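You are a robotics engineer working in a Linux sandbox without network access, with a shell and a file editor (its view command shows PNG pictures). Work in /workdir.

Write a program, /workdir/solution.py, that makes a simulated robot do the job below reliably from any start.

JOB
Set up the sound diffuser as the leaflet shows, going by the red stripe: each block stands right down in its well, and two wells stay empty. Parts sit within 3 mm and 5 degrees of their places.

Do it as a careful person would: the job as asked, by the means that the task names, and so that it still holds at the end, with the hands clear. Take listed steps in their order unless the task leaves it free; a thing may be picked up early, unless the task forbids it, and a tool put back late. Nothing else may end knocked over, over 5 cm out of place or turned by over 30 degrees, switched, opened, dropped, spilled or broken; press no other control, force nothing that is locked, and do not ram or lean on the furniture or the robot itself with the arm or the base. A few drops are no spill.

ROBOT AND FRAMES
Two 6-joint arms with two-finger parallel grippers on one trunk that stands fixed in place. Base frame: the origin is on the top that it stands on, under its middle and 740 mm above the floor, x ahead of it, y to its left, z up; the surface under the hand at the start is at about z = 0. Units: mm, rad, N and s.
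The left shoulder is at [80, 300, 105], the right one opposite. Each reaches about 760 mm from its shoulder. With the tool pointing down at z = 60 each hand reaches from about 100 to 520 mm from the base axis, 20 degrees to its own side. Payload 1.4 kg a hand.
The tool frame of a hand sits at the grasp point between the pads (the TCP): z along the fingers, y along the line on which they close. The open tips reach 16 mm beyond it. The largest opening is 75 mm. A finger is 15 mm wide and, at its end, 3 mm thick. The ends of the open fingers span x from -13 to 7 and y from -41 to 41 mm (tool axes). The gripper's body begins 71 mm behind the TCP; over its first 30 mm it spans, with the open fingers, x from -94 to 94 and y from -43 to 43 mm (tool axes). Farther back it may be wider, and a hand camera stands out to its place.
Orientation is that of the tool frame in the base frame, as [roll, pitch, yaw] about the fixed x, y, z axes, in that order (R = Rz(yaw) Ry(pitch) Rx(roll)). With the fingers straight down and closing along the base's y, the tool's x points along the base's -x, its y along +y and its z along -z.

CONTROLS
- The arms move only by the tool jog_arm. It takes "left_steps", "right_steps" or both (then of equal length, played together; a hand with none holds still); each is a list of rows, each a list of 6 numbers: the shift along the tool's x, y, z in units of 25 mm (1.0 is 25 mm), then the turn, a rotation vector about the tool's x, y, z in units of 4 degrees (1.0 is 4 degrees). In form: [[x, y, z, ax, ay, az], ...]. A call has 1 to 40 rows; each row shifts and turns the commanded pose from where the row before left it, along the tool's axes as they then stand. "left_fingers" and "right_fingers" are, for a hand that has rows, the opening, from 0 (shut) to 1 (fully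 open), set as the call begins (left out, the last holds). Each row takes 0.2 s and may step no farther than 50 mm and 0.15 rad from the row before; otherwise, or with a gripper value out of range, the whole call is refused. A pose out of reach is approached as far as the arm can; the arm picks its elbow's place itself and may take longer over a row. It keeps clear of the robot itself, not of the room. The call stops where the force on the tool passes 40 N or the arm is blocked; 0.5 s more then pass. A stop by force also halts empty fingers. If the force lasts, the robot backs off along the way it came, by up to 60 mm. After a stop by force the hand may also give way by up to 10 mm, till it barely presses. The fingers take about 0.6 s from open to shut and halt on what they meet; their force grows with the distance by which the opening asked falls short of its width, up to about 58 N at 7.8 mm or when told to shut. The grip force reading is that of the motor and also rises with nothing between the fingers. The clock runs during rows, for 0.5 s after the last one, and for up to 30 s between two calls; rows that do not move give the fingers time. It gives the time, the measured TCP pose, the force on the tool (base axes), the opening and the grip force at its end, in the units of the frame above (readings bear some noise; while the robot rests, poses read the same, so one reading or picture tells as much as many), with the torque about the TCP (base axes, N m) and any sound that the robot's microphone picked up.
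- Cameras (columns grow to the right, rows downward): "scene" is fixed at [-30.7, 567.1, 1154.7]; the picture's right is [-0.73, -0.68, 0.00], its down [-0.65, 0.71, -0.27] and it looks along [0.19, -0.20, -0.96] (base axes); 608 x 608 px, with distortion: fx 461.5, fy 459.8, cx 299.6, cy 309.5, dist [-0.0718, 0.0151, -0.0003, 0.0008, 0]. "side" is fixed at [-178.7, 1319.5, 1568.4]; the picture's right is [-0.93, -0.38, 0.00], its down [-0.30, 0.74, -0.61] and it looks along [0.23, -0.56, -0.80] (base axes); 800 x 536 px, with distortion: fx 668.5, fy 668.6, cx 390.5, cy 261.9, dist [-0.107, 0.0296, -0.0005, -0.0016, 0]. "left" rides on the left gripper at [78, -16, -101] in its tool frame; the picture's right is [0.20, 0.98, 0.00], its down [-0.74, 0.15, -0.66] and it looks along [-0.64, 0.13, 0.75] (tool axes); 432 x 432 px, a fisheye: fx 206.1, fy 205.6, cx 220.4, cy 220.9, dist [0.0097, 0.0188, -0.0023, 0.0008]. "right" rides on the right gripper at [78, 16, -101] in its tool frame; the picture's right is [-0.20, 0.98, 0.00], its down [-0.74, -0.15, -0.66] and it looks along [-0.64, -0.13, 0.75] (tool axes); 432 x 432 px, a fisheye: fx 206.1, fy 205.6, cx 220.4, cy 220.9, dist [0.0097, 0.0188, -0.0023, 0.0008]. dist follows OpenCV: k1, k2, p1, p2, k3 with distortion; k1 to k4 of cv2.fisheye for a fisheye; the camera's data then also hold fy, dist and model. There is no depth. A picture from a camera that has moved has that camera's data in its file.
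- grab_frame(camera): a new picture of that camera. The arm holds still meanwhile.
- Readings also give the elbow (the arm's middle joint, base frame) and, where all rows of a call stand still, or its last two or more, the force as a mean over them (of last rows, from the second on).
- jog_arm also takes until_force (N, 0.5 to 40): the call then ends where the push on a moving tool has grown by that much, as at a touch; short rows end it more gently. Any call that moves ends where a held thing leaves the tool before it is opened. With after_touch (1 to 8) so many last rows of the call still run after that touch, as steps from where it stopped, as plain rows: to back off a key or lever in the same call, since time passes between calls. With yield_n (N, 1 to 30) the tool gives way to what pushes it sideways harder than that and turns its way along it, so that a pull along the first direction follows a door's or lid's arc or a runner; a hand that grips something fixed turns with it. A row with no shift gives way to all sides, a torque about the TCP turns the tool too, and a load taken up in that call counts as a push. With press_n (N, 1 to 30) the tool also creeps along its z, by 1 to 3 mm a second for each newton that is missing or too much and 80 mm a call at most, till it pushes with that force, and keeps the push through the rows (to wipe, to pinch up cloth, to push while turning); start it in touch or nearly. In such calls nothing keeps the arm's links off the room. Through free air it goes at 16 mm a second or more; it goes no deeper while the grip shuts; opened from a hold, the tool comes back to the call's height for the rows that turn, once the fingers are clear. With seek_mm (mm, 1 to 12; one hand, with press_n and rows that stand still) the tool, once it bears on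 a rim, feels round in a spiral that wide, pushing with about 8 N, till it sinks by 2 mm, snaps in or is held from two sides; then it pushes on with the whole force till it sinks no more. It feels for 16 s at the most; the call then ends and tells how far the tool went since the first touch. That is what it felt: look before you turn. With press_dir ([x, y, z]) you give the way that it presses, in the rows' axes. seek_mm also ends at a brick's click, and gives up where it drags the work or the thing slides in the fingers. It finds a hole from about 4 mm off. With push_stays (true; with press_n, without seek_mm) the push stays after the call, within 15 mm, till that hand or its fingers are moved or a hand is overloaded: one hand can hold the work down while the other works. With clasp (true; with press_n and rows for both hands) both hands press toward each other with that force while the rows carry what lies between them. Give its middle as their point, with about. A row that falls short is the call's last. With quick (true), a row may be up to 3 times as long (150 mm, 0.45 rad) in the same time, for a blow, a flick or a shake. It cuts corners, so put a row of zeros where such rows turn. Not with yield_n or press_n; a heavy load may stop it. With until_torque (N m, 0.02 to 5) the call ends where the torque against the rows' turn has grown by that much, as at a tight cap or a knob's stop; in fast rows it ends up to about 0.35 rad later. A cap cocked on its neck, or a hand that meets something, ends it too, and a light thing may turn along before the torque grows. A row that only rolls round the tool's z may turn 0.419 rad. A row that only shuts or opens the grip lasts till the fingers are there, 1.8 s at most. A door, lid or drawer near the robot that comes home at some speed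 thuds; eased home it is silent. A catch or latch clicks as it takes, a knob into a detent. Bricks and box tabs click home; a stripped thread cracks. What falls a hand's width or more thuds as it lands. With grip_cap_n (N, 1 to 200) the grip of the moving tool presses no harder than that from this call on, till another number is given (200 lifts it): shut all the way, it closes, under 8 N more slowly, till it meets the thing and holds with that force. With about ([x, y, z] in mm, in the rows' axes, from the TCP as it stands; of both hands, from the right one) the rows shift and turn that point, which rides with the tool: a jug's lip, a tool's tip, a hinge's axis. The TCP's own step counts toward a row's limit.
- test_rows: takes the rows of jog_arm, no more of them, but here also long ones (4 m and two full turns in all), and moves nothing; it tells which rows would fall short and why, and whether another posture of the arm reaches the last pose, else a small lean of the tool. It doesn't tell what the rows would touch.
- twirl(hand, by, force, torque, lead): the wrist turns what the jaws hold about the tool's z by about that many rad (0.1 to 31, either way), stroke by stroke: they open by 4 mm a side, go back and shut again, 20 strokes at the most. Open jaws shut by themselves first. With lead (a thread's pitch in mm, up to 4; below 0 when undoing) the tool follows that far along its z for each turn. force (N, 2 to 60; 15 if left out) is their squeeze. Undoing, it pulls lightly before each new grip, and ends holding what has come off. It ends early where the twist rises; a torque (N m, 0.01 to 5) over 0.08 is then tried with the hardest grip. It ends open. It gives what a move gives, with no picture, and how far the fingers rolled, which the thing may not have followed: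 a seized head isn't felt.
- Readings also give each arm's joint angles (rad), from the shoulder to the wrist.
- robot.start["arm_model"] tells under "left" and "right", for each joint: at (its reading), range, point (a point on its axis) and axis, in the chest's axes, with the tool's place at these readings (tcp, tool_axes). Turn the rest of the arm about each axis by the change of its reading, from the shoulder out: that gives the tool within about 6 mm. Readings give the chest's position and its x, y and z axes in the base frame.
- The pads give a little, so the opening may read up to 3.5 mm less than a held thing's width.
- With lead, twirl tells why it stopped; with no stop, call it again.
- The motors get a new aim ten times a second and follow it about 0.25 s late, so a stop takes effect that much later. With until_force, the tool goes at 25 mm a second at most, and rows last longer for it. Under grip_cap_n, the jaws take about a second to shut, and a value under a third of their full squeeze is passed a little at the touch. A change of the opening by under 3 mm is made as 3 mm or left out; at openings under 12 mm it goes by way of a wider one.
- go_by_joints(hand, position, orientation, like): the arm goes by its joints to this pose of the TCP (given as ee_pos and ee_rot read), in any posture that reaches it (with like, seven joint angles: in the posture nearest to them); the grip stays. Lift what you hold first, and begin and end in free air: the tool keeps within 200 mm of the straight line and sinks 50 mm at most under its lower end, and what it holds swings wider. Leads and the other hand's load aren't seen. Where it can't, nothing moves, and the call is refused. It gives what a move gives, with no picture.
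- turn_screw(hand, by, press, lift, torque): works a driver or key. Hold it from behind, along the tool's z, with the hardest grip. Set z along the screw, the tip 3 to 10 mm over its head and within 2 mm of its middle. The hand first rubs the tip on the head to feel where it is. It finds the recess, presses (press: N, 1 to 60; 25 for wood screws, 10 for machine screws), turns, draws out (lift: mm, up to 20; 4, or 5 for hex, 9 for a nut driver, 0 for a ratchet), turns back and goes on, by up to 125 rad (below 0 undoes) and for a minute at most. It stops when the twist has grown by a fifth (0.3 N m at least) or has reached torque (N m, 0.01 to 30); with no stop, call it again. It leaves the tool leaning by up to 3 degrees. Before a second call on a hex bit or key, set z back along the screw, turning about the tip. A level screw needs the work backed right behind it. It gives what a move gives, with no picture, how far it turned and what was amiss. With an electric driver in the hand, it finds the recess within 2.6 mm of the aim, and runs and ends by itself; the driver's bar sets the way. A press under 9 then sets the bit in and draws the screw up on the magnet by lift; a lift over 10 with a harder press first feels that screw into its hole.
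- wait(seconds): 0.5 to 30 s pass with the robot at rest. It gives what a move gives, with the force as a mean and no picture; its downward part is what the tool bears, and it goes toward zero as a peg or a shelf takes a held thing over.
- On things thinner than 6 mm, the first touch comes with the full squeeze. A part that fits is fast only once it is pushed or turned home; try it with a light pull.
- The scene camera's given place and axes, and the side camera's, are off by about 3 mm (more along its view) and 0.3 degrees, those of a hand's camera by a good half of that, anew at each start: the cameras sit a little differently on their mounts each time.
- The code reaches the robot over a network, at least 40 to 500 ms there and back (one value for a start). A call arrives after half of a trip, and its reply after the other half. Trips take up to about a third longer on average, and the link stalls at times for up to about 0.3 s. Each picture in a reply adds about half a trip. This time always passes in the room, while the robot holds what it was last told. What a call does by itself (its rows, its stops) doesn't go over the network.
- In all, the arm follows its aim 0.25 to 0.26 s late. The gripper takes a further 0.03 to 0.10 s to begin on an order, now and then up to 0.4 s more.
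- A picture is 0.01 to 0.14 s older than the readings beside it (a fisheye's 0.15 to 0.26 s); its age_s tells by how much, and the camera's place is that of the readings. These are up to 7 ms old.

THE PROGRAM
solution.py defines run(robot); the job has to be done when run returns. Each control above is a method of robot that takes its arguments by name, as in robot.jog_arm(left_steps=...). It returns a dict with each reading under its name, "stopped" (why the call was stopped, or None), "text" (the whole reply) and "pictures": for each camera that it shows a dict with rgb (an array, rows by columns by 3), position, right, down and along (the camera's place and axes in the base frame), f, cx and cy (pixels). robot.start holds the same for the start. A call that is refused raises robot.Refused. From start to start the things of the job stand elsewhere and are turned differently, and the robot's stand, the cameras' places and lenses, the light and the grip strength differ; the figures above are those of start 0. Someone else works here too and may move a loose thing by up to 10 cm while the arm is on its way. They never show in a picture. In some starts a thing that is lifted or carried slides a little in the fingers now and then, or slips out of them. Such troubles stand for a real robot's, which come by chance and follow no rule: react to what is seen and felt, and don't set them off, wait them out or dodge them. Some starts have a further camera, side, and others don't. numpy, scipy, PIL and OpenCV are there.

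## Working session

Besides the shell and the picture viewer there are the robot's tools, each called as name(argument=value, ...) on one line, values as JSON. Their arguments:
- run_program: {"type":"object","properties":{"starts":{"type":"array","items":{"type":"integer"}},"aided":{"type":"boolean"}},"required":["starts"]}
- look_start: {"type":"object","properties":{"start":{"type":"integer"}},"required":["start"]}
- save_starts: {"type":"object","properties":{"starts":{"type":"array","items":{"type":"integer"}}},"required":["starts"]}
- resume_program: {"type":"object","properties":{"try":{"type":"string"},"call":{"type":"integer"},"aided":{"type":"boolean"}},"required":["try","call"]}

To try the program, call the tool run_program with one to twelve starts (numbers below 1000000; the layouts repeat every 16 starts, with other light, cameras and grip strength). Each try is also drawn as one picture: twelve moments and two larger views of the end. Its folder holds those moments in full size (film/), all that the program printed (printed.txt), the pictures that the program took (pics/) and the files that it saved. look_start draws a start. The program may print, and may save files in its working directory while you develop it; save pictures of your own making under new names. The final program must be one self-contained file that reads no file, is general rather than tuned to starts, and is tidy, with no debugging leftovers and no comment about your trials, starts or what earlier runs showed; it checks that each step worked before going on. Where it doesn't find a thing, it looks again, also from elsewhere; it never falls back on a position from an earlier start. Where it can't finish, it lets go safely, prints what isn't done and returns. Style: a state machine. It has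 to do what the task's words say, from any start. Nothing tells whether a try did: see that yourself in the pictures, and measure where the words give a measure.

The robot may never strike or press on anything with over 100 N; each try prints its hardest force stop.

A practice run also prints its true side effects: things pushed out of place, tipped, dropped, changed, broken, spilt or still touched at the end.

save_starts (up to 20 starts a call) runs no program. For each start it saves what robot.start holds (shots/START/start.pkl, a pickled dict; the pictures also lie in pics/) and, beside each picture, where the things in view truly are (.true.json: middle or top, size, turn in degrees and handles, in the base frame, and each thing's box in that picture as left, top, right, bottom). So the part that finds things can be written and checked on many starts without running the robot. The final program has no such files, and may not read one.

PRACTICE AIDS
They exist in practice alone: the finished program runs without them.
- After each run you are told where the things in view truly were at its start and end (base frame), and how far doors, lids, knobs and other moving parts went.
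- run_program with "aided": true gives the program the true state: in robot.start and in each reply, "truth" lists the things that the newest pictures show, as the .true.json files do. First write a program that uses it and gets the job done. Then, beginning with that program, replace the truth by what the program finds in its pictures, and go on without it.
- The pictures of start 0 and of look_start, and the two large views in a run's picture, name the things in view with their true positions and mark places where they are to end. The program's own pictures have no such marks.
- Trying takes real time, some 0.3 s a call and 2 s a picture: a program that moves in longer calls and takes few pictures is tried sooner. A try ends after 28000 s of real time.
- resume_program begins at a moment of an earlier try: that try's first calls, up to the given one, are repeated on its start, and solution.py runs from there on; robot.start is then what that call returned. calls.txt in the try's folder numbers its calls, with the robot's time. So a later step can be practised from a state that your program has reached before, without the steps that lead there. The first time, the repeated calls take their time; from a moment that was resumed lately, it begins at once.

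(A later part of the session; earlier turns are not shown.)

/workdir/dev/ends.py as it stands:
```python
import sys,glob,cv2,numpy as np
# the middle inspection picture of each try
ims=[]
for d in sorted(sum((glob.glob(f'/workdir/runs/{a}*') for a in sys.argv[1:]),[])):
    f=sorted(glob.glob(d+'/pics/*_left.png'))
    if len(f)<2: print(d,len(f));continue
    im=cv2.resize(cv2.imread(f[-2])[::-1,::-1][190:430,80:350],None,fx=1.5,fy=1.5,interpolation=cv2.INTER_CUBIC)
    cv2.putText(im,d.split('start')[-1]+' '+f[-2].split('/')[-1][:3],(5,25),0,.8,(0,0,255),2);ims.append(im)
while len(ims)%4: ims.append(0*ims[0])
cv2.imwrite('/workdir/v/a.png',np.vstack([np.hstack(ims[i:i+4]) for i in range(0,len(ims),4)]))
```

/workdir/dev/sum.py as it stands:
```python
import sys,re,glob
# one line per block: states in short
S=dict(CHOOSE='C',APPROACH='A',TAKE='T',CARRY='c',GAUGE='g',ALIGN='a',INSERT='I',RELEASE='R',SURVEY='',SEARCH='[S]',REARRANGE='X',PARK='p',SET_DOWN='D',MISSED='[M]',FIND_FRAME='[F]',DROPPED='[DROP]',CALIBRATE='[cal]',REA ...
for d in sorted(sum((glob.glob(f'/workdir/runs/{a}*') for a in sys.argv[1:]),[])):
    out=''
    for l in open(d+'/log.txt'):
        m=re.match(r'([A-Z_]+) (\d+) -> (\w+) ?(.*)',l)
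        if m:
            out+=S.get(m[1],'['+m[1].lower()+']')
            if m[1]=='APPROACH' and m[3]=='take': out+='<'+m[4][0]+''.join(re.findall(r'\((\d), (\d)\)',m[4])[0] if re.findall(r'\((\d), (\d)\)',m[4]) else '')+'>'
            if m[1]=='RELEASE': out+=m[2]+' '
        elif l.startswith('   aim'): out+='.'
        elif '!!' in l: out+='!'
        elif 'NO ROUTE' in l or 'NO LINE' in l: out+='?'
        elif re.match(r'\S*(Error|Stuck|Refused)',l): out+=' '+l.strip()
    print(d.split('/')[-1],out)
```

run_program(starts=[112,113,114,115,116,117,118,119,120,121,122,123])

```text
start 112: the program ran to its end; ended at 1185 s after 377 calls; force stops 0; side effects: none; picture: runs/024_start112/film.png
truly, at the start (base frame, mm): diffuser frame middle [260.0, 260.0, 20.0], turned -90.0 degrees; short block middle [181.0, 499.0, 28.0], turned -95.0 degrees; short block middle [181.0, 88.0, 28.0], turned -88.0 degrees; short block middle [181.0, 566.0, 28.0], turned -92.0 degrees; short block middle [181.0, -180.0, 28.0], turned -85.0 degrees; short block middle [181.0, -113.0, 28.0], turned -89.0 degrees; medium block middle [181.0, 432.0, 40.0], turned -93.0 degrees; medium block middle [181.0, 633.0, 40.0], turned -86.0 degrees; medium block middle [181.0, 700.0, 40.0], turned -90.0 degrees; medium block middle [181.0, 21.0, 40.0], turned -94.0 degrees; long block middle [181.0, -46.0, 53.0], turned -87.0 degrees; long block middle [251.0, 466.0, 53.0], turned -91.0 degrees; long block middle [251.0, -146.0, 53.0], turned -95.0 degrees; long block middle [251.0, -79.0, 53.0], turned -88.0 degrees; extra long block middle [251.0, 600.0, 65.0], turned -92.0 degrees; extra long block middle [251.0, 667.0, 65.0], turned -85.0 degrees
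truly, at the end (base frame, mm): diffuser frame middle [260.0, 260.0, 20.0], turned -90.0 degrees; short block middle [198.0, 301.0, 48.0], turned 179.0 degrees; short block middle [280.0, 178.0, 48.0], turned 90.0 degrees; short block middle [280.0, 342.0, 48.0], turned 90.0 degrees; short block middle [240.0, 219.0, 48.0], turned 0.0 degrees; short block middle [322.0, 301.0, 48.0], turned 0.0 degrees; medium block middle [240.0, 260.0, 60.0], turned 90.0 degrees; medium block middle [240.0, 342.0, 60.0], turned 90.0 degrees; medium block middle [321.0, 219.0, 60.0], turned 90.0 degrees; medium block middle [199.0, 178.0, 60.0], turned -90.0 degrees; long block middle [240.0, 301.0, 73.0], turned -179.0 degrees; long block middle [281.0, 219.0, 73.0], turned -179.0 degrees; long block middle [321.0, 342.0, 73.0], turned 0.0 degrees; long block middle [322.0, 178.0, 73.0], turned -90.0 degrees; extra long block middle [199.0, 342.0, 85.0], turned -180.0 degrees; extra long block middle [281.0, 301.0, 85.0], turned -179.0 degrees
Done: all 18 blocks stand in their wells.
END t 1184.5 calls 377 real 1747 cpu 106

start 113: the program ran to its end; ended at 1140 s after 357 calls; force stops 0; side effects: none; picture: runs/024_start113/film.png
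truly, at the start (base frame, mm): diffuser frame middle [260.0, 260.0, 20.0], turned -90.0 degrees; short block middle [181.0, 499.0, 28.0], turned -95.0 degrees; short block middle [181.0, 88.0, 28.0], turned -88.0 degrees; short block middle [181.0, 566.0, 28.0], turned -92.0 degrees; short block middle [181.0, -180.0, 28.0], turned -85.0 degrees; short block middle [181.0, -113.0, 28.0], turned -89.0 degrees; medium block middle [181.0, 432.0, 40.0], turned -93.0 degrees; medium block middle [181.0, 633.0, 40.0], turned -86.0 degrees; medium block middle [181.0, 700.0, 40.0], turned -90.0 degrees; medium block middle [181.0, 21.0, 40.0], turned -94.0 degrees; long block middle [181.0, -46.0, 53.0], turned -87.0 degrees; long block middle [251.0, 466.0, 53.0], turned -91.0 degrees; long block middle [251.0, -146.0, 53.0], turned -95.0 degrees; long block middle [251.0, -79.0, 53.0], turned -88.0 degrees; extra long block middle [251.0, 600.0, 65.0], turned -92.0 degrees; extra long block middle [251.0, 667.0, 65.0], turned -85.0 degrees
truly, at the end (base frame, mm): diffuser frame middle [260.0, 260.0, 20.0], turned -90.0 degrees; short block middle [239.0, 219.0, 48.0], turned 90.0 degrees; short block middle [198.0, 301.0, 48.0], turned 90.0 degrees; short block middle [280.0, 178.0, 48.0], turned 90.0 degrees; short block middle [322.0, 301.0, 48.0], turned 0.0 degrees; short block middle [281.0, 342.0, 48.0], turned 0.0 degrees; medium block middle [321.0, 219.0, 60.0], turned -89.0 degrees; medium block middle [239.0, 342.0, 60.0], turned -180.0 degrees; medium block middle [198.0, 178.0, 60.0], turned 0.0 degrees; medium block middle [239.0, 260.0, 60.0], turned -90.0 degrees; long block middle [321.0, 342.0, 73.0], turned 90.0 degrees; long block middle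 [281.0, 219.0, 73.0], turned 180.0 degrees; long block middle [321.0, 178.0, 73.0], turned -91.0 degrees; long block middle [239.0, 301.0, 73.0], turned -90.0 degrees; extra long block middle [198.0, 342.0, 85.0], turned -179.0 degrees; extra long block middle [281.0, 301.0, 85.0], turned -180.0 degrees
Done: all 18 blocks stand in their wells.
END t 1140.2 calls 357 real 1721 cpu 100

start 114: the program ran to its end; ended at 1255 s after 387 calls; force stops 0; side effects: none; picture: runs/024_start114/film.png
truly, at the start (base frame, mm): diffuser frame middle [260.0, 263.0, 20.0], turned -90.0 degrees; short block middle [160.0, 506.0, 28.0], turned -99.0 degrees; short block middle [174.0, 90.0, 28.0], turned -88.0 degrees; short block middle [164.0, 573.0, 28.0], turned -96.0 degrees; short block middle [176.0, -178.0, 28.0], turned -85.0 degrees; short block middle [175.0, -111.0, 28.0], turned -89.0 degrees; medium block middle [156.0, 439.0, 40.0], turned -97.0 degrees; medium block middle [168.0, 640.0, 40.0], turned -90.0 degrees; medium block middle [172.0, 707.0, 40.0], turned -94.0 degrees; medium block middle [175.0, 23.0, 40.0], turned -94.0 degrees; long block middle [175.0, -44.0, 53.0], turned -87.0 degrees; long block middle [228.0, 469.0, 53.0], turned -95.0 degrees; long block middle [246.0, -144.0, 53.0], turned -95.0 degrees; long block middle [245.0, -77.0, 53.0], turned -88.0 degrees; extra long block middle [236.0, 602.0, 65.0], turned -96.0 degrees; extra long block middle [240.0, 669.0, 65.0], turned -89.0 degrees
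truly, at the end (base frame, mm): diffuser frame middle [260.0, 263.0, 20.0], turned -90.0 degrees; short block middle [198.0, 304.0, 48.0], turned 90.0 degrees; short block middle [239.0, 222.0, 48.0], turned 90.0 degrees; short block middle [280.0, 181.0, 48.0], turned 90.0 degrees; short block middle [321.0, 304.0, 48.0], turned 0.0 degrees; short block middle [280.0, 345.0, 48.0], turned 90.0 degrees; medium block middle [321.0, 222.0, 60.0], turned -89.0 degrees; medium block middle [239.0, 344.0, 60.0], turned 90.0 degrees; medium block middle [199.0, 181.0, 60.0], turned 0.0 degrees; medium block middle [239.0, 263.0, 60.0], turned 0.0 degrees; long block middle [239.0, 303.0, 73.0], turned 90.0 degrees; long block middle [280.0, 221.0, 73.0], turned -180.0 degrees; long block middle [321.0, 345.0, 73.0], turned 0.0 degrees; long block middle [321.0, 181.0, 73.0], turned -90.0 degrees; extra long block middle [198.0, 345.0, 85.0], turned -179.0 degrees; extra long block middle [280.0, 304.0, 85.0], turned -179.0 degrees
Done: all 18 blocks stand in their wells.
END t 1254.7 calls 387 real 1923 cpu 106

start 115: the program ran to its end; ended at 1241 s after 416 calls; force stops 0; side effects: none; picture: runs/024_start115/film.png
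truly, at the start (base frame, mm): diffuser frame middle [260.0, 260.0, 20.0], turned -90.0 degrees; short block middle [181.0, 503.0, 28.0], turned -92.0 degrees; short block middle [181.0, 88.0, 28.0], turned -88.0 degrees; short block middle [178.0, 570.0, 28.0], turned -89.0 degrees; short block middle [181.0, -180.0, 28.0], turned -85.0 degrees; short block middle [181.0, -113.0, 28.0], turned -89.0 degrees; medium block middle [184.0, 436.0, 40.0], turned -90.0 degrees; medium block middle [175.0, 637.0, 40.0], turned -83.0 degrees; medium block middle [172.0, 703.0, 40.0], turned -87.0 degrees; medium block middle [181.0, 21.0, 40.0], turned -94.0 degrees; long block middle [181.0, -46.0, 53.0], turned -87.0 degrees; long block middle [253.0, 472.0, 53.0], turned -88.0 degrees; long block middle [251.0, -146.0, 53.0], turned -95.0 degrees; long block middle [251.0, -79.0, 53.0], turned -88.0 degrees; extra long block middle [247.0, 606.0, 65.0], turned -89.0 degrees; extra long block middle [244.0, 673.0, 65.0], turned -82.0 degrees
truly, at the end (base frame, mm): diffuser frame middle [260.0, 260.0, 20.0], turned -90.0 degrees; short block middle [198.0, 301.0, 48.0], turned 90.0 degrees; short block middle [239.0, 219.0, 48.0], turned 90.0 degrees; short block middle [280.0, 178.0, 48.0], turned 90.0 degrees; short block middle [321.0, 301.0, 48.0], turned 0.0 degrees; short block middle [281.0, 342.0, 48.0], turned 0.0 degrees; medium block middle [240.0, 342.0, 60.0], turned -90.0 degrees; medium block middle [321.0, 219.0, 60.0], turned 90.0 degrees; medium block middle [239.0, 260.0, 60.0], turned 0.0 degrees; medium block middle [199.0, 178.0, 60.0], turned 91.0 degrees; long block middle [239.0, 301.0, 73.0], turned -180.0 degrees; long block middle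 [281.0, 219.0, 73.0], turned -179.0 degrees; long block middle [322.0, 178.0, 73.0], turned -91.0 degrees; long block middle [321.0, 342.0, 73.0], turned 0.0 degrees; extra long block middle [199.0, 342.0, 85.0], turned -180.0 degrees; extra long block middle [240.0, 178.0, 85.0], turned -180.0 degrees
Done: all 18 blocks stand in their wells.
END t 1241.0 calls 416 real 1833 cpu 114

start 116: the program ran to its end; ended at 1150 s after 383 calls; force stops 0; side effects: none; picture: runs/024_start116/film.png
truly, at the start (base frame, mm): diffuser frame middle [260.0, 260.0, 20.0], turned -90.0 degrees; short block middle [181.0, 499.0, 28.0], turned -95.0 degrees; short block middle [181.0, 88.0, 28.0], turned -88.0 degrees; short block middle [181.0, 566.0, 28.0], turned -92.0 degrees; short block middle [181.0, -180.0, 28.0], turned -85.0 degrees; short block middle [181.0, -113.0, 28.0], turned -89.0 degrees; medium block middle [181.0, 432.0, 40.0], turned -93.0 degrees; medium block middle [181.0, 633.0, 40.0], turned -86.0 degrees; medium block middle [181.0, 700.0, 40.0], turned -90.0 degrees; medium block middle [181.0, 21.0, 40.0], turned -94.0 degrees; long block middle [181.0, -46.0, 53.0], turned -87.0 degrees; long block middle [251.0, 466.0, 53.0], turned -91.0 degrees; long block middle [251.0, -146.0, 53.0], turned -95.0 degrees; long block middle [251.0, -79.0, 53.0], turned -88.0 degrees; extra long block middle [251.0, 600.0, 65.0], turned -92.0 degrees; extra long block middle [251.0, 667.0, 65.0], turned -85.0 degrees
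truly, at the end (base frame, mm): diffuser frame middle [260.0, 260.0, 20.0], turned -90.0 degrees; short block middle [239.0, 219.0, 48.0], turned 90.0 degrees; short block middle [198.0, 301.0, 48.0], turned 180.0 degrees; short block middle [280.0, 178.0, 48.0], turned 91.0 degrees; short block middle [321.0, 301.0, 48.0], turned 0.0 degrees; short block middle [280.0, 342.0, 48.0], turned 0.0 degrees; medium block middle [239.0, 260.0, 60.0], turned 90.0 degrees; medium block middle [199.0, 178.0, 60.0], turned 0.0 degrees; medium block middle [239.0, 342.0, 60.0], turned 90.0 degrees; medium block middle [322.0, 219.0, 60.0], turned -90.0 degrees; long block middle [239.0, 301.0, 73.0], turned -180.0 degrees; long block middle [280.0, 219.0, 73.0], turned -180.0 degrees; long block middle [321.0, 342.0, 73.0], turned 0.0 degrees; long block middle [322.0, 178.0, 73.0], turned -90.0 degrees; extra long block middle [199.0, 342.0, 85.0], turned -179.0 degrees; extra long block middle [281.0, 301.0, 85.0], turned -179.0 degrees
Done: all 18 blocks stand in their wells.
END t 1149.5 calls 383 real 1745 cpu 103

start 117: the program ran to its end; ended at 1260 s after 430 calls; force stops 0; side effects: none; picture: runs/024_start117/film.png
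truly, at the start (base frame, mm): diffuser frame middle [260.0, 260.0, 20.0], turned -90.0 degrees; short block middle [181.0, 499.0, 28.0], turned -95.0 degrees; short block middle [181.0, 88.0, 28.0], turned -88.0 degrees; short block middle [181.0, 566.0, 28.0], turned -92.0 degrees; short block middle [181.0, -180.0, 28.0], turned -85.0 degrees; short block middle [181.0, -113.0, 28.0], turned -89.0 degrees; medium block middle [181.0, 432.0, 40.0], turned -93.0 degrees; medium block middle [181.0, 633.0, 40.0], turned -86.0 degrees; medium block middle [181.0, 700.0, 40.0], turned -90.0 degrees; medium block middle [181.0, 21.0, 40.0], turned -94.0 degrees; long block middle [181.0, -46.0, 53.0], turned -87.0 degrees; long block middle [251.0, 466.0, 53.0], turned -91.0 degrees; long block middle [251.0, -146.0, 53.0], turned -95.0 degrees; long block middle [251.0, -79.0, 53.0], turned -88.0 degrees; extra long block middle [251.0, 600.0, 65.0], turned -92.0 degrees; extra long block middle [251.0, 667.0, 65.0], turned -85.0 degrees
truly, at the end (base frame, mm): diffuser frame middle [260.0, 260.0, 20.0], turned -90.0 degrees; short block middle [199.0, 301.0, 48.0], turned 90.0 degrees; short block middle [240.0, 219.0, 48.0], turned 90.0 degrees; short block middle [281.0, 178.0, 48.0], turned 90.0 degrees; short block middle [321.0, 301.0, 48.0], turned 0.0 degrees; short block middle [281.0, 342.0, 48.0], turned 0.0 degrees; medium block middle [322.0, 219.0, 60.0], turned -180.0 degrees; medium block middle [199.0, 178.0, 60.0], turned 1.0 degrees; medium block middle [239.0, 342.0, 60.0], turned 91.0 degrees; medium block middle [240.0, 260.0, 60.0], turned 0.0 degrees; long block middle [239.0, 301.0, 73.0], turned 0.0 degrees; long block middle [281.0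, 219.0, 73.0], turned -180.0 degrees; long block middle [322.0, 178.0, 73.0], turned -90.0 degrees; long block middle [322.0, 342.0, 73.0], turned 0.0 degrees; extra long block middle [239.0, 178.0, 85.0], turned -179.0 degrees; extra long block middle [199.0, 342.0, 85.0], turned -179.0 degrees
Done: all 18 blocks stand in their wells.
END t 1259.9 calls 430 real 1944 cpu 128

start 118: the program ran to its end; ended at 1359 s after 417 calls; force stops 0; side effects: none; picture: runs/024_start118/film.png
truly, at the start (base frame, mm): diffuser frame middle [260.0, 260.0, 20.0], turned -90.0 degrees; short block middle [184.0, 500.0, 28.0], turned -96.0 degrees; short block middle [181.0, 88.0, 28.0], turned -88.0 degrees; short block middle [185.0, 567.0, 28.0], turned -93.0 degrees; short block middle [181.0, -180.0, 28.0], turned -85.0 degrees; short block middle [181.0, -113.0, 28.0], turned -89.0 degrees; medium block middle [183.0, 433.0, 40.0], turned -94.0 degrees; medium block middle [186.0, 634.0, 40.0], turned -87.0 degrees; medium block middle [187.0, 701.0, 40.0], turned -91.0 degrees; medium block middle [181.0, 21.0, 40.0], turned -94.0 degrees; long block middle [181.0, -46.0, 53.0], turned -87.0 degrees; long block middle [253.0, 466.0, 53.0], turned -92.0 degrees; long block middle [251.0, -146.0, 53.0], turned -95.0 degrees; long block middle [251.0, -79.0, 53.0], turned -88.0 degrees; extra long block middle [255.0, 600.0, 65.0], turned -93.0 degrees; extra long block middle [256.0, 667.0, 65.0], turned -86.0 degrees
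truly, at the end (base frame, mm): diffuser frame middle [260.0, 260.0, 20.0], turned -90.0 degrees; short block middle [239.0, 219.0, 48.0], turned 90.0 degrees; short block middle [198.0, 301.0, 48.0], turned 179.0 degrees; short block middle [281.0, 342.0, 48.0], turned 90.0 degrees; short block middle [322.0, 301.0, 48.0], turned -1.0 degrees; short block middle [280.0, 178.0, 48.0], turned 0.0 degrees; medium block middle [198.0, 178.0, 60.0], turned 0.0 degrees; medium block middle [239.0, 342.0, 60.0], turned 90.0 degrees; medium block middle [321.0, 219.0, 60.0], turned 179.0 degrees; medium block middle [240.0, 260.0, 60.0], turned -180.0 degrees; long block middle [239.0, 301.0, 73.0], turned 180.0 degrees; long block middle [280.0, 219.0, 73.0], turned -179.0 degrees; long block middle [321.0, 342.0, 73.0], turned 0.0 degrees; long block middle [321.0, 178.0, 73.0], turned -90.0 degrees; extra long block middle [239.0, 178.0, 85.0], turned -179.0 degrees; extra long block middle [198.0, 342.0, 85.0], turned -180.0 degrees
Done: all 18 blocks stand in their wells.
END t 1358.5 calls 417 real 2024 cpu 116

start 119: the program ran to its end; ended at 1271 s after 406 calls; force stops 0; side effects: none; picture: runs/024_start119/film.png
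truly, at the start (base frame, mm): diffuser frame middle [260.0, 260.0, 20.0], turned -90.0 degrees; short block middle [181.0, 499.0, 28.0], turned -95.0 degrees; short block middle [181.0, 88.0, 28.0], turned -88.0 degrees; short block middle [181.0, 566.0, 28.0], turned -92.0 degrees; short block middle [181.0, -180.0, 28.0], turned -85.0 degrees; short block middle [181.0, -113.0, 28.0], turned -89.0 degrees; medium block middle [181.0, 432.0, 40.0], turned -93.0 degrees; medium block middle [181.0, 633.0, 40.0], turned -86.0 degrees; medium block middle [181.0, 700.0, 40.0], turned -90.0 degrees; medium block middle [181.0, 21.0, 40.0], turned -94.0 degrees; long block middle [181.0, -46.0, 53.0], turned -87.0 degrees; long block middle [251.0, 466.0, 53.0], turned -91.0 degrees; long block middle [251.0, -146.0, 53.0], turned -95.0 degrees; long block middle [251.0, -79.0, 53.0], turned -88.0 degrees; extra long block middle [251.0, 600.0, 65.0], turned -92.0 degrees; extra long block middle [251.0, 667.0, 65.0], turned -85.0 degrees
truly, at the end (base frame, mm): diffuser frame middle [260.0, 260.0, 20.0], turned -90.0 degrees; short block middle [198.0, 301.0, 48.0], turned 90.0 degrees; short block middle [280.0, 178.0, 48.0], turned 90.0 degrees; short block middle [239.0, 219.0, 48.0], turned 90.0 degrees; short block middle [321.0, 301.0, 48.0], turned 0.0 degrees; short block middle [281.0, 342.0, 48.0], turned 90.0 degrees; medium block middle [321.0, 219.0, 60.0], turned -90.0 degrees; medium block middle [199.0, 178.0, 60.0], turned 0.0 degrees; medium block middle [239.0, 342.0, 60.0], turned 90.0 degrees; medium block middle [239.0, 260.0, 60.0], turned 0.0 degrees; long block middle [239.0, 301.0, 73.0], turned 91.0 degrees; long block middle [281.0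, 219.0, 73.0], turned 180.0 degrees; long block middle [322.0, 178.0, 73.0], turned -90.0 degrees; long block middle [322.0, 342.0, 73.0], turned 0.0 degrees; extra long block middle [240.0, 178.0, 85.0], turned -179.0 degrees; extra long block middle [281.0, 301.0, 85.0], turned -180.0 degrees
Done: all 18 blocks stand in their wells.
END t 1270.7 calls 406 real 1905 cpu 115

start 120: the program ran to its end; ended at 1262 s after 414 calls; force stops 0; side effects: none; picture: runs/024_start120/film.png
truly, at the start (base frame, mm): diffuser frame middle [256.0, 261.0, 20.0], turned -89.0 degrees; short block middle [181.0, 499.0, 28.0], turned -95.0 degrees; short block middle [181.0, 88.0, 28.0], turned -88.0 degrees; short block middle [181.0, 566.0, 28.0], turned -92.0 degrees; short block middle [181.0, -180.0, 28.0], turned -85.0 degrees; short block middle [181.0, -113.0, 28.0], turned -89.0 degrees; medium block middle [181.0, 432.0, 40.0], turned -93.0 degrees; medium block middle [181.0, 633.0, 40.0], turned -86.0 degrees; medium block middle [181.0, 700.0, 40.0], turned -90.0 degrees; medium block middle [181.0, 21.0, 40.0], turned -94.0 degrees; long block middle [181.0, -46.0, 53.0], turned -87.0 degrees; long block middle [251.0, 466.0, 53.0], turned -91.0 degrees; long block middle [251.0, -146.0, 53.0], turned -95.0 degrees; long block middle [251.0, -79.0, 53.0], turned -88.0 degrees; extra long block middle [251.0, 600.0, 65.0], turned -92.0 degrees; extra long block middle [251.0, 667.0, 65.0], turned -85.0 degrees
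truly, at the end (base frame, mm): diffuser frame middle [256.0, 261.0, 20.0], turned -89.0 degrees; short block middle [237.0, 219.0, 48.0], turned 91.0 degrees; short block middle [194.0, 301.0, 48.0], turned 1.0 degrees; short block middle [278.0, 179.0, 48.0], turned 91.0 degrees; short block middle [317.0, 303.0, 48.0], turned 0.0 degrees; short block middle [275.0, 344.0, 48.0], turned 91.0 degrees; medium block middle [318.0, 222.0, 60.0], turned -179.0 degrees; medium block middle [196.0, 179.0, 60.0], turned 1.0 degrees; medium block middle [234.0, 343.0, 60.0], turned 91.0 degrees; medium block middle [236.0, 261.0, 60.0], turned 1.0 degrees; long block middle [235.0, 302.0, 73.0], turned -89.0 degrees; long block middle [278.0, 220.0, 73.0], turned -179.0 degrees; long block middle [316.0, 344.0, 73.0], turned 2.0 degrees; long block middle [319.0, 180.0, 73.0], turned -89.0 degrees; extra long block middle [196.0, 219.0, 85.0], turned -179.0 degrees; extra long block middle [276.0, 302.0, 85.0], turned -178.0 degrees
Done: all 18 blocks stand in their wells.
END t 1262.2 calls 414 real 1910 cpu 112

start 121: the program ran to its end; ended at 1175 s after 405 calls; force stops 0; side effects: none; picture: runs/024_start121/film.png
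truly, at the start (base frame, mm): diffuser frame middle [260.0, 260.0, 20.0], turned -90.0 degrees; short block middle [181.0, 499.0, 28.0], turned -95.0 degrees; short block middle [181.0, 88.0, 28.0], turned -88.0 degrees; short block middle [181.0, 566.0, 28.0], turned -92.0 degrees; short block middle [181.0, -180.0, 28.0], turned -85.0 degrees; short block middle [181.0, -113.0, 28.0], turned -89.0 degrees; medium block middle [181.0, 432.0, 40.0], turned -93.0 degrees; medium block middle [181.0, 633.0, 40.0], turned -86.0 degrees; medium block middle [181.0, 700.0, 40.0], turned -90.0 degrees; medium block middle [181.0, 21.0, 40.0], turned -94.0 degrees; long block middle [181.0, -46.0, 53.0], turned -87.0 degrees; long block middle [251.0, 466.0, 53.0], turned -91.0 degrees; long block middle [251.0, -146.0, 53.0], turned -95.0 degrees; long block middle [251.0, -79.0, 53.0], turned -88.0 degrees; extra long block middle [251.0, 600.0, 65.0], turned -92.0 degrees; extra long block middle [251.0, 667.0, 65.0], turned -85.0 degrees
truly, at the end (base frame, mm): diffuser frame middle [260.0, 260.0, 20.0], turned -90.0 degrees; short block middle [198.0, 301.0, 48.0], turned 90.0 degrees; short block middle [239.0, 219.0, 48.0], turned -180.0 degrees; short block middle [280.0, 178.0, 48.0], turned 90.0 degrees; short block middle [321.0, 301.0, 48.0], turned 0.0 degrees; short block middle [280.0, 342.0, 48.0], turned 0.0 degrees; medium block middle [240.0, 342.0, 60.0], turned -90.0 degrees; medium block middle [199.0, 178.0, 60.0], turned 90.0 degrees; medium block middle [321.0, 219.0, 60.0], turned 90.0 degrees; medium block middle [239.0, 260.0, 60.0], turned -90.0 degrees; long block middle [239.0, 301.0, 73.0], turned -179.0 degrees; long block middle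 [281.0, 219.0, 73.0], turned -180.0 degrees; long block middle [321.0, 178.0, 73.0], turned -91.0 degrees; long block middle [322.0, 342.0, 73.0], turned 0.0 degrees; extra long block middle [199.0, 219.0, 85.0], turned -180.0 degrees; extra long block middle [281.0, 301.0, 85.0], turned -179.0 degrees
Done: all 18 blocks stand in their wells.
END t 1174.9 calls 405 real 1793 cpu 117

start 122: the program ran to its end; ended at 1583 s after 533 calls; force stops 0; side effects: none; picture: runs/024_start122/film.png
truly, at the start (base frame, mm): diffuser frame middle [260.0, 260.0, 20.0], turned -90.0 degrees; short block middle [181.0, 499.0, 28.0], turned -95.0 degrees; short block middle [181.0, 88.0, 28.0], turned -88.0 degrees; short block middle [181.0, 566.0, 28.0], turned -92.0 degrees; short block middle [181.0, -180.0, 28.0], turned -85.0 degrees; short block middle [181.0, -113.0, 28.0], turned -89.0 degrees; medium block middle [181.0, 432.0, 40.0], turned -93.0 degrees; medium block middle [181.0, 633.0, 40.0], turned -86.0 degrees; medium block middle [181.0, 700.0, 40.0], turned -90.0 degrees; medium block middle [181.0, 21.0, 40.0], turned -94.0 degrees; long block middle [181.0, -46.0, 53.0], turned -87.0 degrees; long block middle [251.0, 466.0, 53.0], turned -91.0 degrees; long block middle [251.0, -146.0, 53.0], turned -95.0 degrees; long block middle [251.0, -79.0, 53.0], turned -88.0 degrees; extra long block middle [251.0, 600.0, 65.0], turned -92.0 degrees; extra long block middle [251.0, 667.0, 65.0], turned -85.0 degrees
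truly, at the end (base frame, mm): diffuser frame middle [260.0, 260.0, 20.0], turned -90.0 degrees; short block middle [239.0, 219.0, 48.0], turned 90.0 degrees; short block middle [281.0, 342.0, 48.0], turned 180.0 degrees; short block middle [198.0, 301.0, 48.0], turned 90.0 degrees; short block middle [321.0, 301.0, 48.0], turned 0.0 degrees; short block middle [280.0, 178.0, 48.0], turned 1.0 degrees; medium block middle [240.0, 342.0, 60.0], turned -180.0 degrees; medium block middle [240.0, 260.0, 60.0], turned 0.0 degrees; medium block middle [199.0, 178.0, 60.0], turned 90.0 degrees; medium block middle [321.0, 219.0, 60.0], turned 0.0 degrees; long block middle [321.0, 342.0, 73.0], turned -1.0 degrees; long block middle [239.0, 301.0, 73.0], turned 180.0 degrees; long block middle [280.0, 219.0, 73.0], turned 0.0 degrees; long block middle [322.0, 178.0, 73.0], turned -90.0 degrees; extra long block middle [321.0, 260.0, 85.0], turned -180.0 degrees; extra long block middle [198.0, 219.0, 85.0], turned -180.0 degrees
Done: all 18 blocks stand in their wells.
END t 1583.4 calls 533 real 2329 cpu 173

start 123: the program ran to its end; ended at 1228 s after 392 calls; force stops 0; side effects: none; picture: runs/024_start123/film.png
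truly, at the start (base frame, mm): diffuser frame middle [260.0, 260.0, 20.0], turned -90.0 degrees; short block middle [181.0, 499.0, 28.0], turned -95.0 degrees; short block middle [181.0, 88.0, 28.0], turned -88.0 degrees; short block middle [181.0, 566.0, 28.0], turned -92.0 degrees; short block middle [181.0, -180.0, 28.0], turned -85.0 degrees; short block middle [181.0, -113.0, 28.0], turned -89.0 degrees; medium block middle [181.0, 432.0, 40.0], turned -93.0 degrees; medium block middle [181.0, 633.0, 40.0], turned -86.0 degrees; medium block middle [181.0, 700.0, 40.0], turned -90.0 degrees; medium block middle [181.0, 21.0, 40.0], turned -94.0 degrees; long block middle [181.0, -46.0, 53.0], turned -87.0 degrees; long block middle [251.0, 466.0, 53.0], turned -91.0 degrees; long block middle [251.0, -146.0, 53.0], turned -95.0 degrees; long block middle [251.0, -79.0, 53.0], turned -88.0 degrees; extra long block middle [251.0, 600.0, 65.0], turned -92.0 degrees; extra long block middle [251.0, 667.0, 65.0], turned -85.0 degrees
truly, at the end (base frame, mm): diffuser frame middle [260.0, 260.0, 20.0], turned -90.0 degrees; short block middle [198.0, 301.0, 48.0], turned 90.0 degrees; short block middle [280.0, 178.0, 48.0], turned 90.0 degrees; short block middle [240.0, 219.0, 48.0], turned 90.0 degrees; short block middle [322.0, 301.0, 48.0], turned 0.0 degrees; short block middle [281.0, 342.0, 48.0], turned 0.0 degrees; medium block middle [239.0, 260.0, 60.0], turned 90.0 degrees; medium block middle [321.0, 219.0, 60.0], turned 90.0 degrees; medium block middle [240.0, 342.0, 60.0], turned 90.0 degrees; medium block middle [198.0, 178.0, 60.0], turned -90.0 degrees; long block middle [240.0, 301.0, 73.0], turned -179.0 degrees; long block middle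 [281.0, 219.0, 73.0], turned -179.0 degrees; long block middle [322.0, 178.0, 73.0], turned -90.0 degrees; long block middle [322.0, 342.0, 73.0], turned 0.0 degrees; extra long block middle [240.0, 178.0, 85.0], turned -180.0 degrees; extra long block middle [281.0, 301.0, 85.0], turned -179.0 degrees
Done: all 18 blocks stand in their wells.
END t 1227.5 calls 392 real 1863 cpu 107
```

```bash
cd /workdir && python3 dev/sum.py 024 | sed -E 's/CA<[a-z][0-9]{2}>Tc\.g\.+aIR[0-9]+ /·/g'; python3 dev/ends.py 024
```

```text
024_start112 [F][cal][read]···CA[M][S]···············C[inspect][fin]
024_start113 [F][cal][read]···········CA<t23>Tc..gc.g.aIR252 ······C[inspect][fin]
024_start114 [F][cal][read]············CA<t11>Tc.g....aIc.g...aIR286 ·····C[inspect][fin]
024_start115 [F][cal][read]····CA<w31>T[M][S]CA<w31>Tc..gc.g.aIR151 ···CA<o04>T!c[DROP]?[S]·····CA<b32>Tc..gc.g.aIR329 ····C[inspect][fin]
024_start116 [F][cal][read]···········CA<t23>Tc.g.aIc..gc.g.aIR266 ······C[inspect][fin]
024_start117 [F][cal][read]··········[S]CA<t30>Tc..gc.g..aIR254 ··CA<t11>Tc.g!.....aIR314 ··CA<b21>Tc.g..aIc..gc.g..aIR383 ··C[inspect][fin]
024_start118 [F][cal][read]···CA<w20>Tc..gc.g..aIR115 ··CA<o33>Tc..gc.g.aIR170 ····CA<t23>T!c[DROP][S]·CA<t11>Tc.g...aIc.g...aIR317 ·····C[inspect][fin]
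024_start119 [F][cal][read]····CA[M]?[S]··CA[M][S]············C[inspect][fin]
024_start120 [F][cal][read]············CA<t11>Tc.g....aIc.g..aIR279 CA<b32>T!c[DROP][S]····CA<b14>Tc.g...aIc.g..aIR407 C[inspect][fin]
024_start121 [F][cal][read]···············CA<b21>T!c[DROP][S]···C[inspect][fin]
024_start122 [F][cal][read]········CA<o33>T!c[DROP]?[S]C?[S]CXA<b>TcpgDCXA[M][S]CXA<b>TcpgcpgDCXA<o>TcpgD·CA<t30>T!c[DROP][S]····CA<b32>Tc..gc.g..aIR448 CA<b03>Tc..gc.g..aIR470 ···C[inspect][fin]
024_start123 [F][cal][read]··················C[inspect][fin]
```

View /workdir/v/a.png

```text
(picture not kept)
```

```bash
cd /workdir; for s in 112 115 119; do echo "== $s"; grep -n -B8 -A0 "^MISSED" runs/024_start$s/log.txt | grep -v "seats\|RELEASE" | cut -c1-200;  grep -n "examine" runs/024_start$s/log.txt | cut -c1-200; done
```

```text
== 112
119-   move 93 t 334.8 [283.2 344.7  95.8] err [-1.1  0.5 -1.4 -0.2  0.4 -0.1] F [-0.3, -0.4, -2.0] w 46.1 
122-CHOOSE 94 -> approach w(188,-112,27|0,0|1.8) (3, 1) grasp [-0.   0.  19.5] lean 12 head -90 gap [5.2]
123-   fingers 48.0 49.0 0.0 [-1.39, -0.18, -1.23]
124-   move 97 t 348.1 [ 187.5 -110.5   88.6] err [-0.2  1.  -0.5  0.3 -0.  -0.3] F [0.2, 1.8, -0.4] w 49.0 
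125-   confirm 98 15  
126-APPROACH 98 -> missed 
127:MISSED 98 -> search 
134:   examine 112 15  
== 115
147-   move 112 t 375.5 [ 179.8 -176.8   94. ] err [-0.  -0.1  5.1 -0.3 -0.1  0.1] F [-1.3, 4.7, -2.2] w 49.2 
148-   confirm 113 14  
149-APPROACH 113 -> take w(180,-176,27|5,0|1.7) (3, 1) grasp [ 0.   0.  19.5] lean 16 head -85 gap [5.7]
150-   move 114 t 379.4 [ 179.6 -176.    77.6] err [-0.1  0.2 -5.9  0.5  0.1 -0. ] F [-0.6, 2.9, -1.4] w 49.2 
151-   move 115 t 382.4 [ 179.4 -175.4   84.1] err [-0.2  1.   0.5  0.3 -0.1 -0. ] F [-0.6, 4.4, -2.1] w 49.2 
152-   move 116 t 386.2 [ 179.2 -175.1   41.5] err [-0.5  1.2 -5.1  0.5  0.2  0.2] F [-0.6, 1.5, -2.2] w 49.2 
153-   move 117 t 390.4 [ 179.5 -177.2   92.9] err [-0.1 -0.8  4.3 -0.2 -0.1  0.1] F [-2.0, 4.3, -2.6] w 49.2 
154-TAKE 117 -> missed 
155:MISSED 117 -> search 
162:   examine 131 14  
288:   examine 220 10 +o(185,25,40|-4,1|1.6) 
== 119
146-   move 113 t 390.4 [311.5 301.4  94.2] err [-1.8 -0.4 -2.4 -0.1  0.5  0. ] F [0.0, -0.7, -1.2] w 46.1 
149-CHOOSE 114 -> approach w(181,-113,27|0,0|1.8) (2, 0) grasp [ 0.   0.  19.5] lean 12 head -90 gap [5.6]
150-   fingers 48.0 49.1 0.0 [0.82, 0.15, -0.48]
151-   move 116 t 401.9 [ 181.4 -113.3   87.1] err [-0.2  0.1 -0.9  0.1 -0.1 -0.1] F [0.5, -0.8, 1.3] w 49.1 
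152-   confirm 117 14  
153-APPROACH 117 -> missed 
154:MISSED 117 -> search 
--
210-   move 162 t 542.9 [238.1 343.6 112.8] err [-1.   0.5 -1.1 -0.1  0.2 -0.1] F [0.4, -0.8, -0.5] w 46.0 
213-CHOOSE 163 -> approach o(179,634,39|3,0|1.8) (3, 3) grasp [ 0.  0. 20.] lean 4 head -177 gap [15.6]
214-   fingers 48.0 49.0 0.2 [0.7, 0.22, 0.08]
215-   move 166 t 559.5 [179.4 633.1 100. ] err [ 0.2 -1.1 -1.1 -0.4  0.1 -0. ] F [-0.1, -1.0, -1.5] w 49.0 
216-   confirm 167 11 -o(179,634,39|3,0|1.8) doubt b(253,541,65|34,0|1.2)
217-APPROACH 167 -> missed 
218:MISSED 167 -> search 
161:   examine 129 14  
225:   examine 181 12 +o(193,587,39|7,0|1.7) 
```

```bash
cd /workdir && grep -n -B9 "RELEASE.*search" runs/024_start117/log.txt | cut -c1-200; grep -n "examine" runs/024_start117/log.txt | cut -c1-200;  grep -n -B8 -A14 '!!' runs/024_start117/log.txt | cut -c1-260
```

```text
287-   aim 213 True [ 1.8  0.9 17. ] 168/0.62/0.71 [264.3 255.1] -0.2
288-   move 214 t 670.2 [324.5 337.9 121.9] err [-0.2 -0.2 -0.4 -0.3  0.1  0. ] F [1.4, 0.9, 0.9] w 35.4 
289-   aim 215 True [-0.5 -0.9 17.7] 164/0.58/0.68 [264.3 255.6] -0.2
290-ALIGN 215 -> insert 
291-   move 216 t 674.8 [324.4 338.3 103.7] err [-0.1 -0.4  0.8 -0.1 -0.2 -0.3] F [-0.1, -0.1, 0.0] w 35.4 
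292-INSERT 216 -> release 
293-   fingers 46.0 46.2 0.0 [0.15, -0.13, -0.11]
294-   move 218 t 679.8 [323.3 338.3 134. ] err [-1.1 -0.3 -0.4 -0.   0.2  0. ] F [1.0, -0.8, 1.4] w 46.2 
295-   seats 219 1 9
296:RELEASE 219 -> search 
304:   examine 232 9 +t(325,337,73|2,3|1.6) 
400-   move 296 t 897.6 [186.8 -51.4  85.7] err [ 0.6 -1.3  2.3 -0.4 -0.2 -0.1] F [-1.0, 1.8, -0.8] w 48.6 
401-   fingers 0 35.4 50.8 [0.5, -1.28, 1.0]
402-TAKE 297 -> carry 
403-   move 298 t 907.8 [217.5 298.7 187.5] err [-1.  -0.6 -0.5 -0.3  0.2  0.2] F [-0.6, 0.1, -0.4] w 35.4 
404-CARRY 298 -> gauge 
405-   load 299 [ 3.9 -0.  34.7] -7.8 -> [ 3.5 -1.  34.3] -7.3 d 1.7 trust 0.80 31/0.60 20/0.42 24/0.53
406-   aim 299 True [-2.7  0.  83.3] 319/0.82/0.83 [264.4 256.3] -0.1
407-GAUGE 299 -> align 
408:   !! 300 jog_arm {'left hand out of reach, approached as far as the arm can': 'row 4 (row 4: joint 4 at its end (1 is at the shoulder); short by 3.0 mm and 0.017 rad)'}
409-   move 300 t 910.7 [225.3 299.7 186.7] err [-2.5  1.4 -2.4  0.4  0.6  0.5] F [-0.9, 1.8, -2.6] w 35.4 FAILED
410-   aim 301 True [-3.5  2.2 80.6] 303/0.84/0.84 [265.  256.1] -0.3
411-   move 302 t 914.0 [230.7 296.8 187.7] err [ 2.5 -1.4  1.  -0.6 -0.7 -0.5] F [1.4, 1.6, 0.0] w 35.4 
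412-   aim 303 True [ 3.8 -1.9 81.9] 308/0.83/0.84 [264.9 255.7] -0.3
413-   move 304 t 917.4 [229.1 297.5 186.8] err [ 0.7 -0.5 -1.1 -0.3 -0.1 -0.3] F [0.2, 0.8, -0.8] w 35.4 
414-   aim 305 True [ 1.  -1.1 81.1] 314/0.85/0.86 [265.2 255.7] -0.3
415-   move 306 t 920.1 [247.7 296.  156. ] err [ 1.6 -1.   1.5 -0.4 -1.  -0.3] F [-1.1, -0.5, -0.1] w 35.4 
416-   move 307 t 923.7 [249.  296.6 127.8] err [ 3.4 -0.9  2.  -0.3 -0.8 -0.3] F [-0.2, 0.1, -0.4] w 35.4 
417-   aim 308 True [ 5.4 -2.1 20.3] 308/0.82/0.80 [264.7 256.5] -0.1
418-   move 309 t 927.1 [246.  297.5 128.4] err [ 1.2 -1.1  0.4 -0.2 -0.4 -0.3] F [1.2, 0.3, -1.3] w 35.4 
419-   aim 310 True [ 2.  -1.3 20.7] 299/0.78/0.77 [264.8 256.3] -0.1
420-ALIGN 310 -> insert 
421-   move 311 t 931.7 [245.3 297.8 107. ] err [ 0.4 -0.7  0.8 -0.4 -0.4 -0.1] F [-0.4, 0.4, -1.4] w 35.4 
422-INSERT 311 -> release 
```

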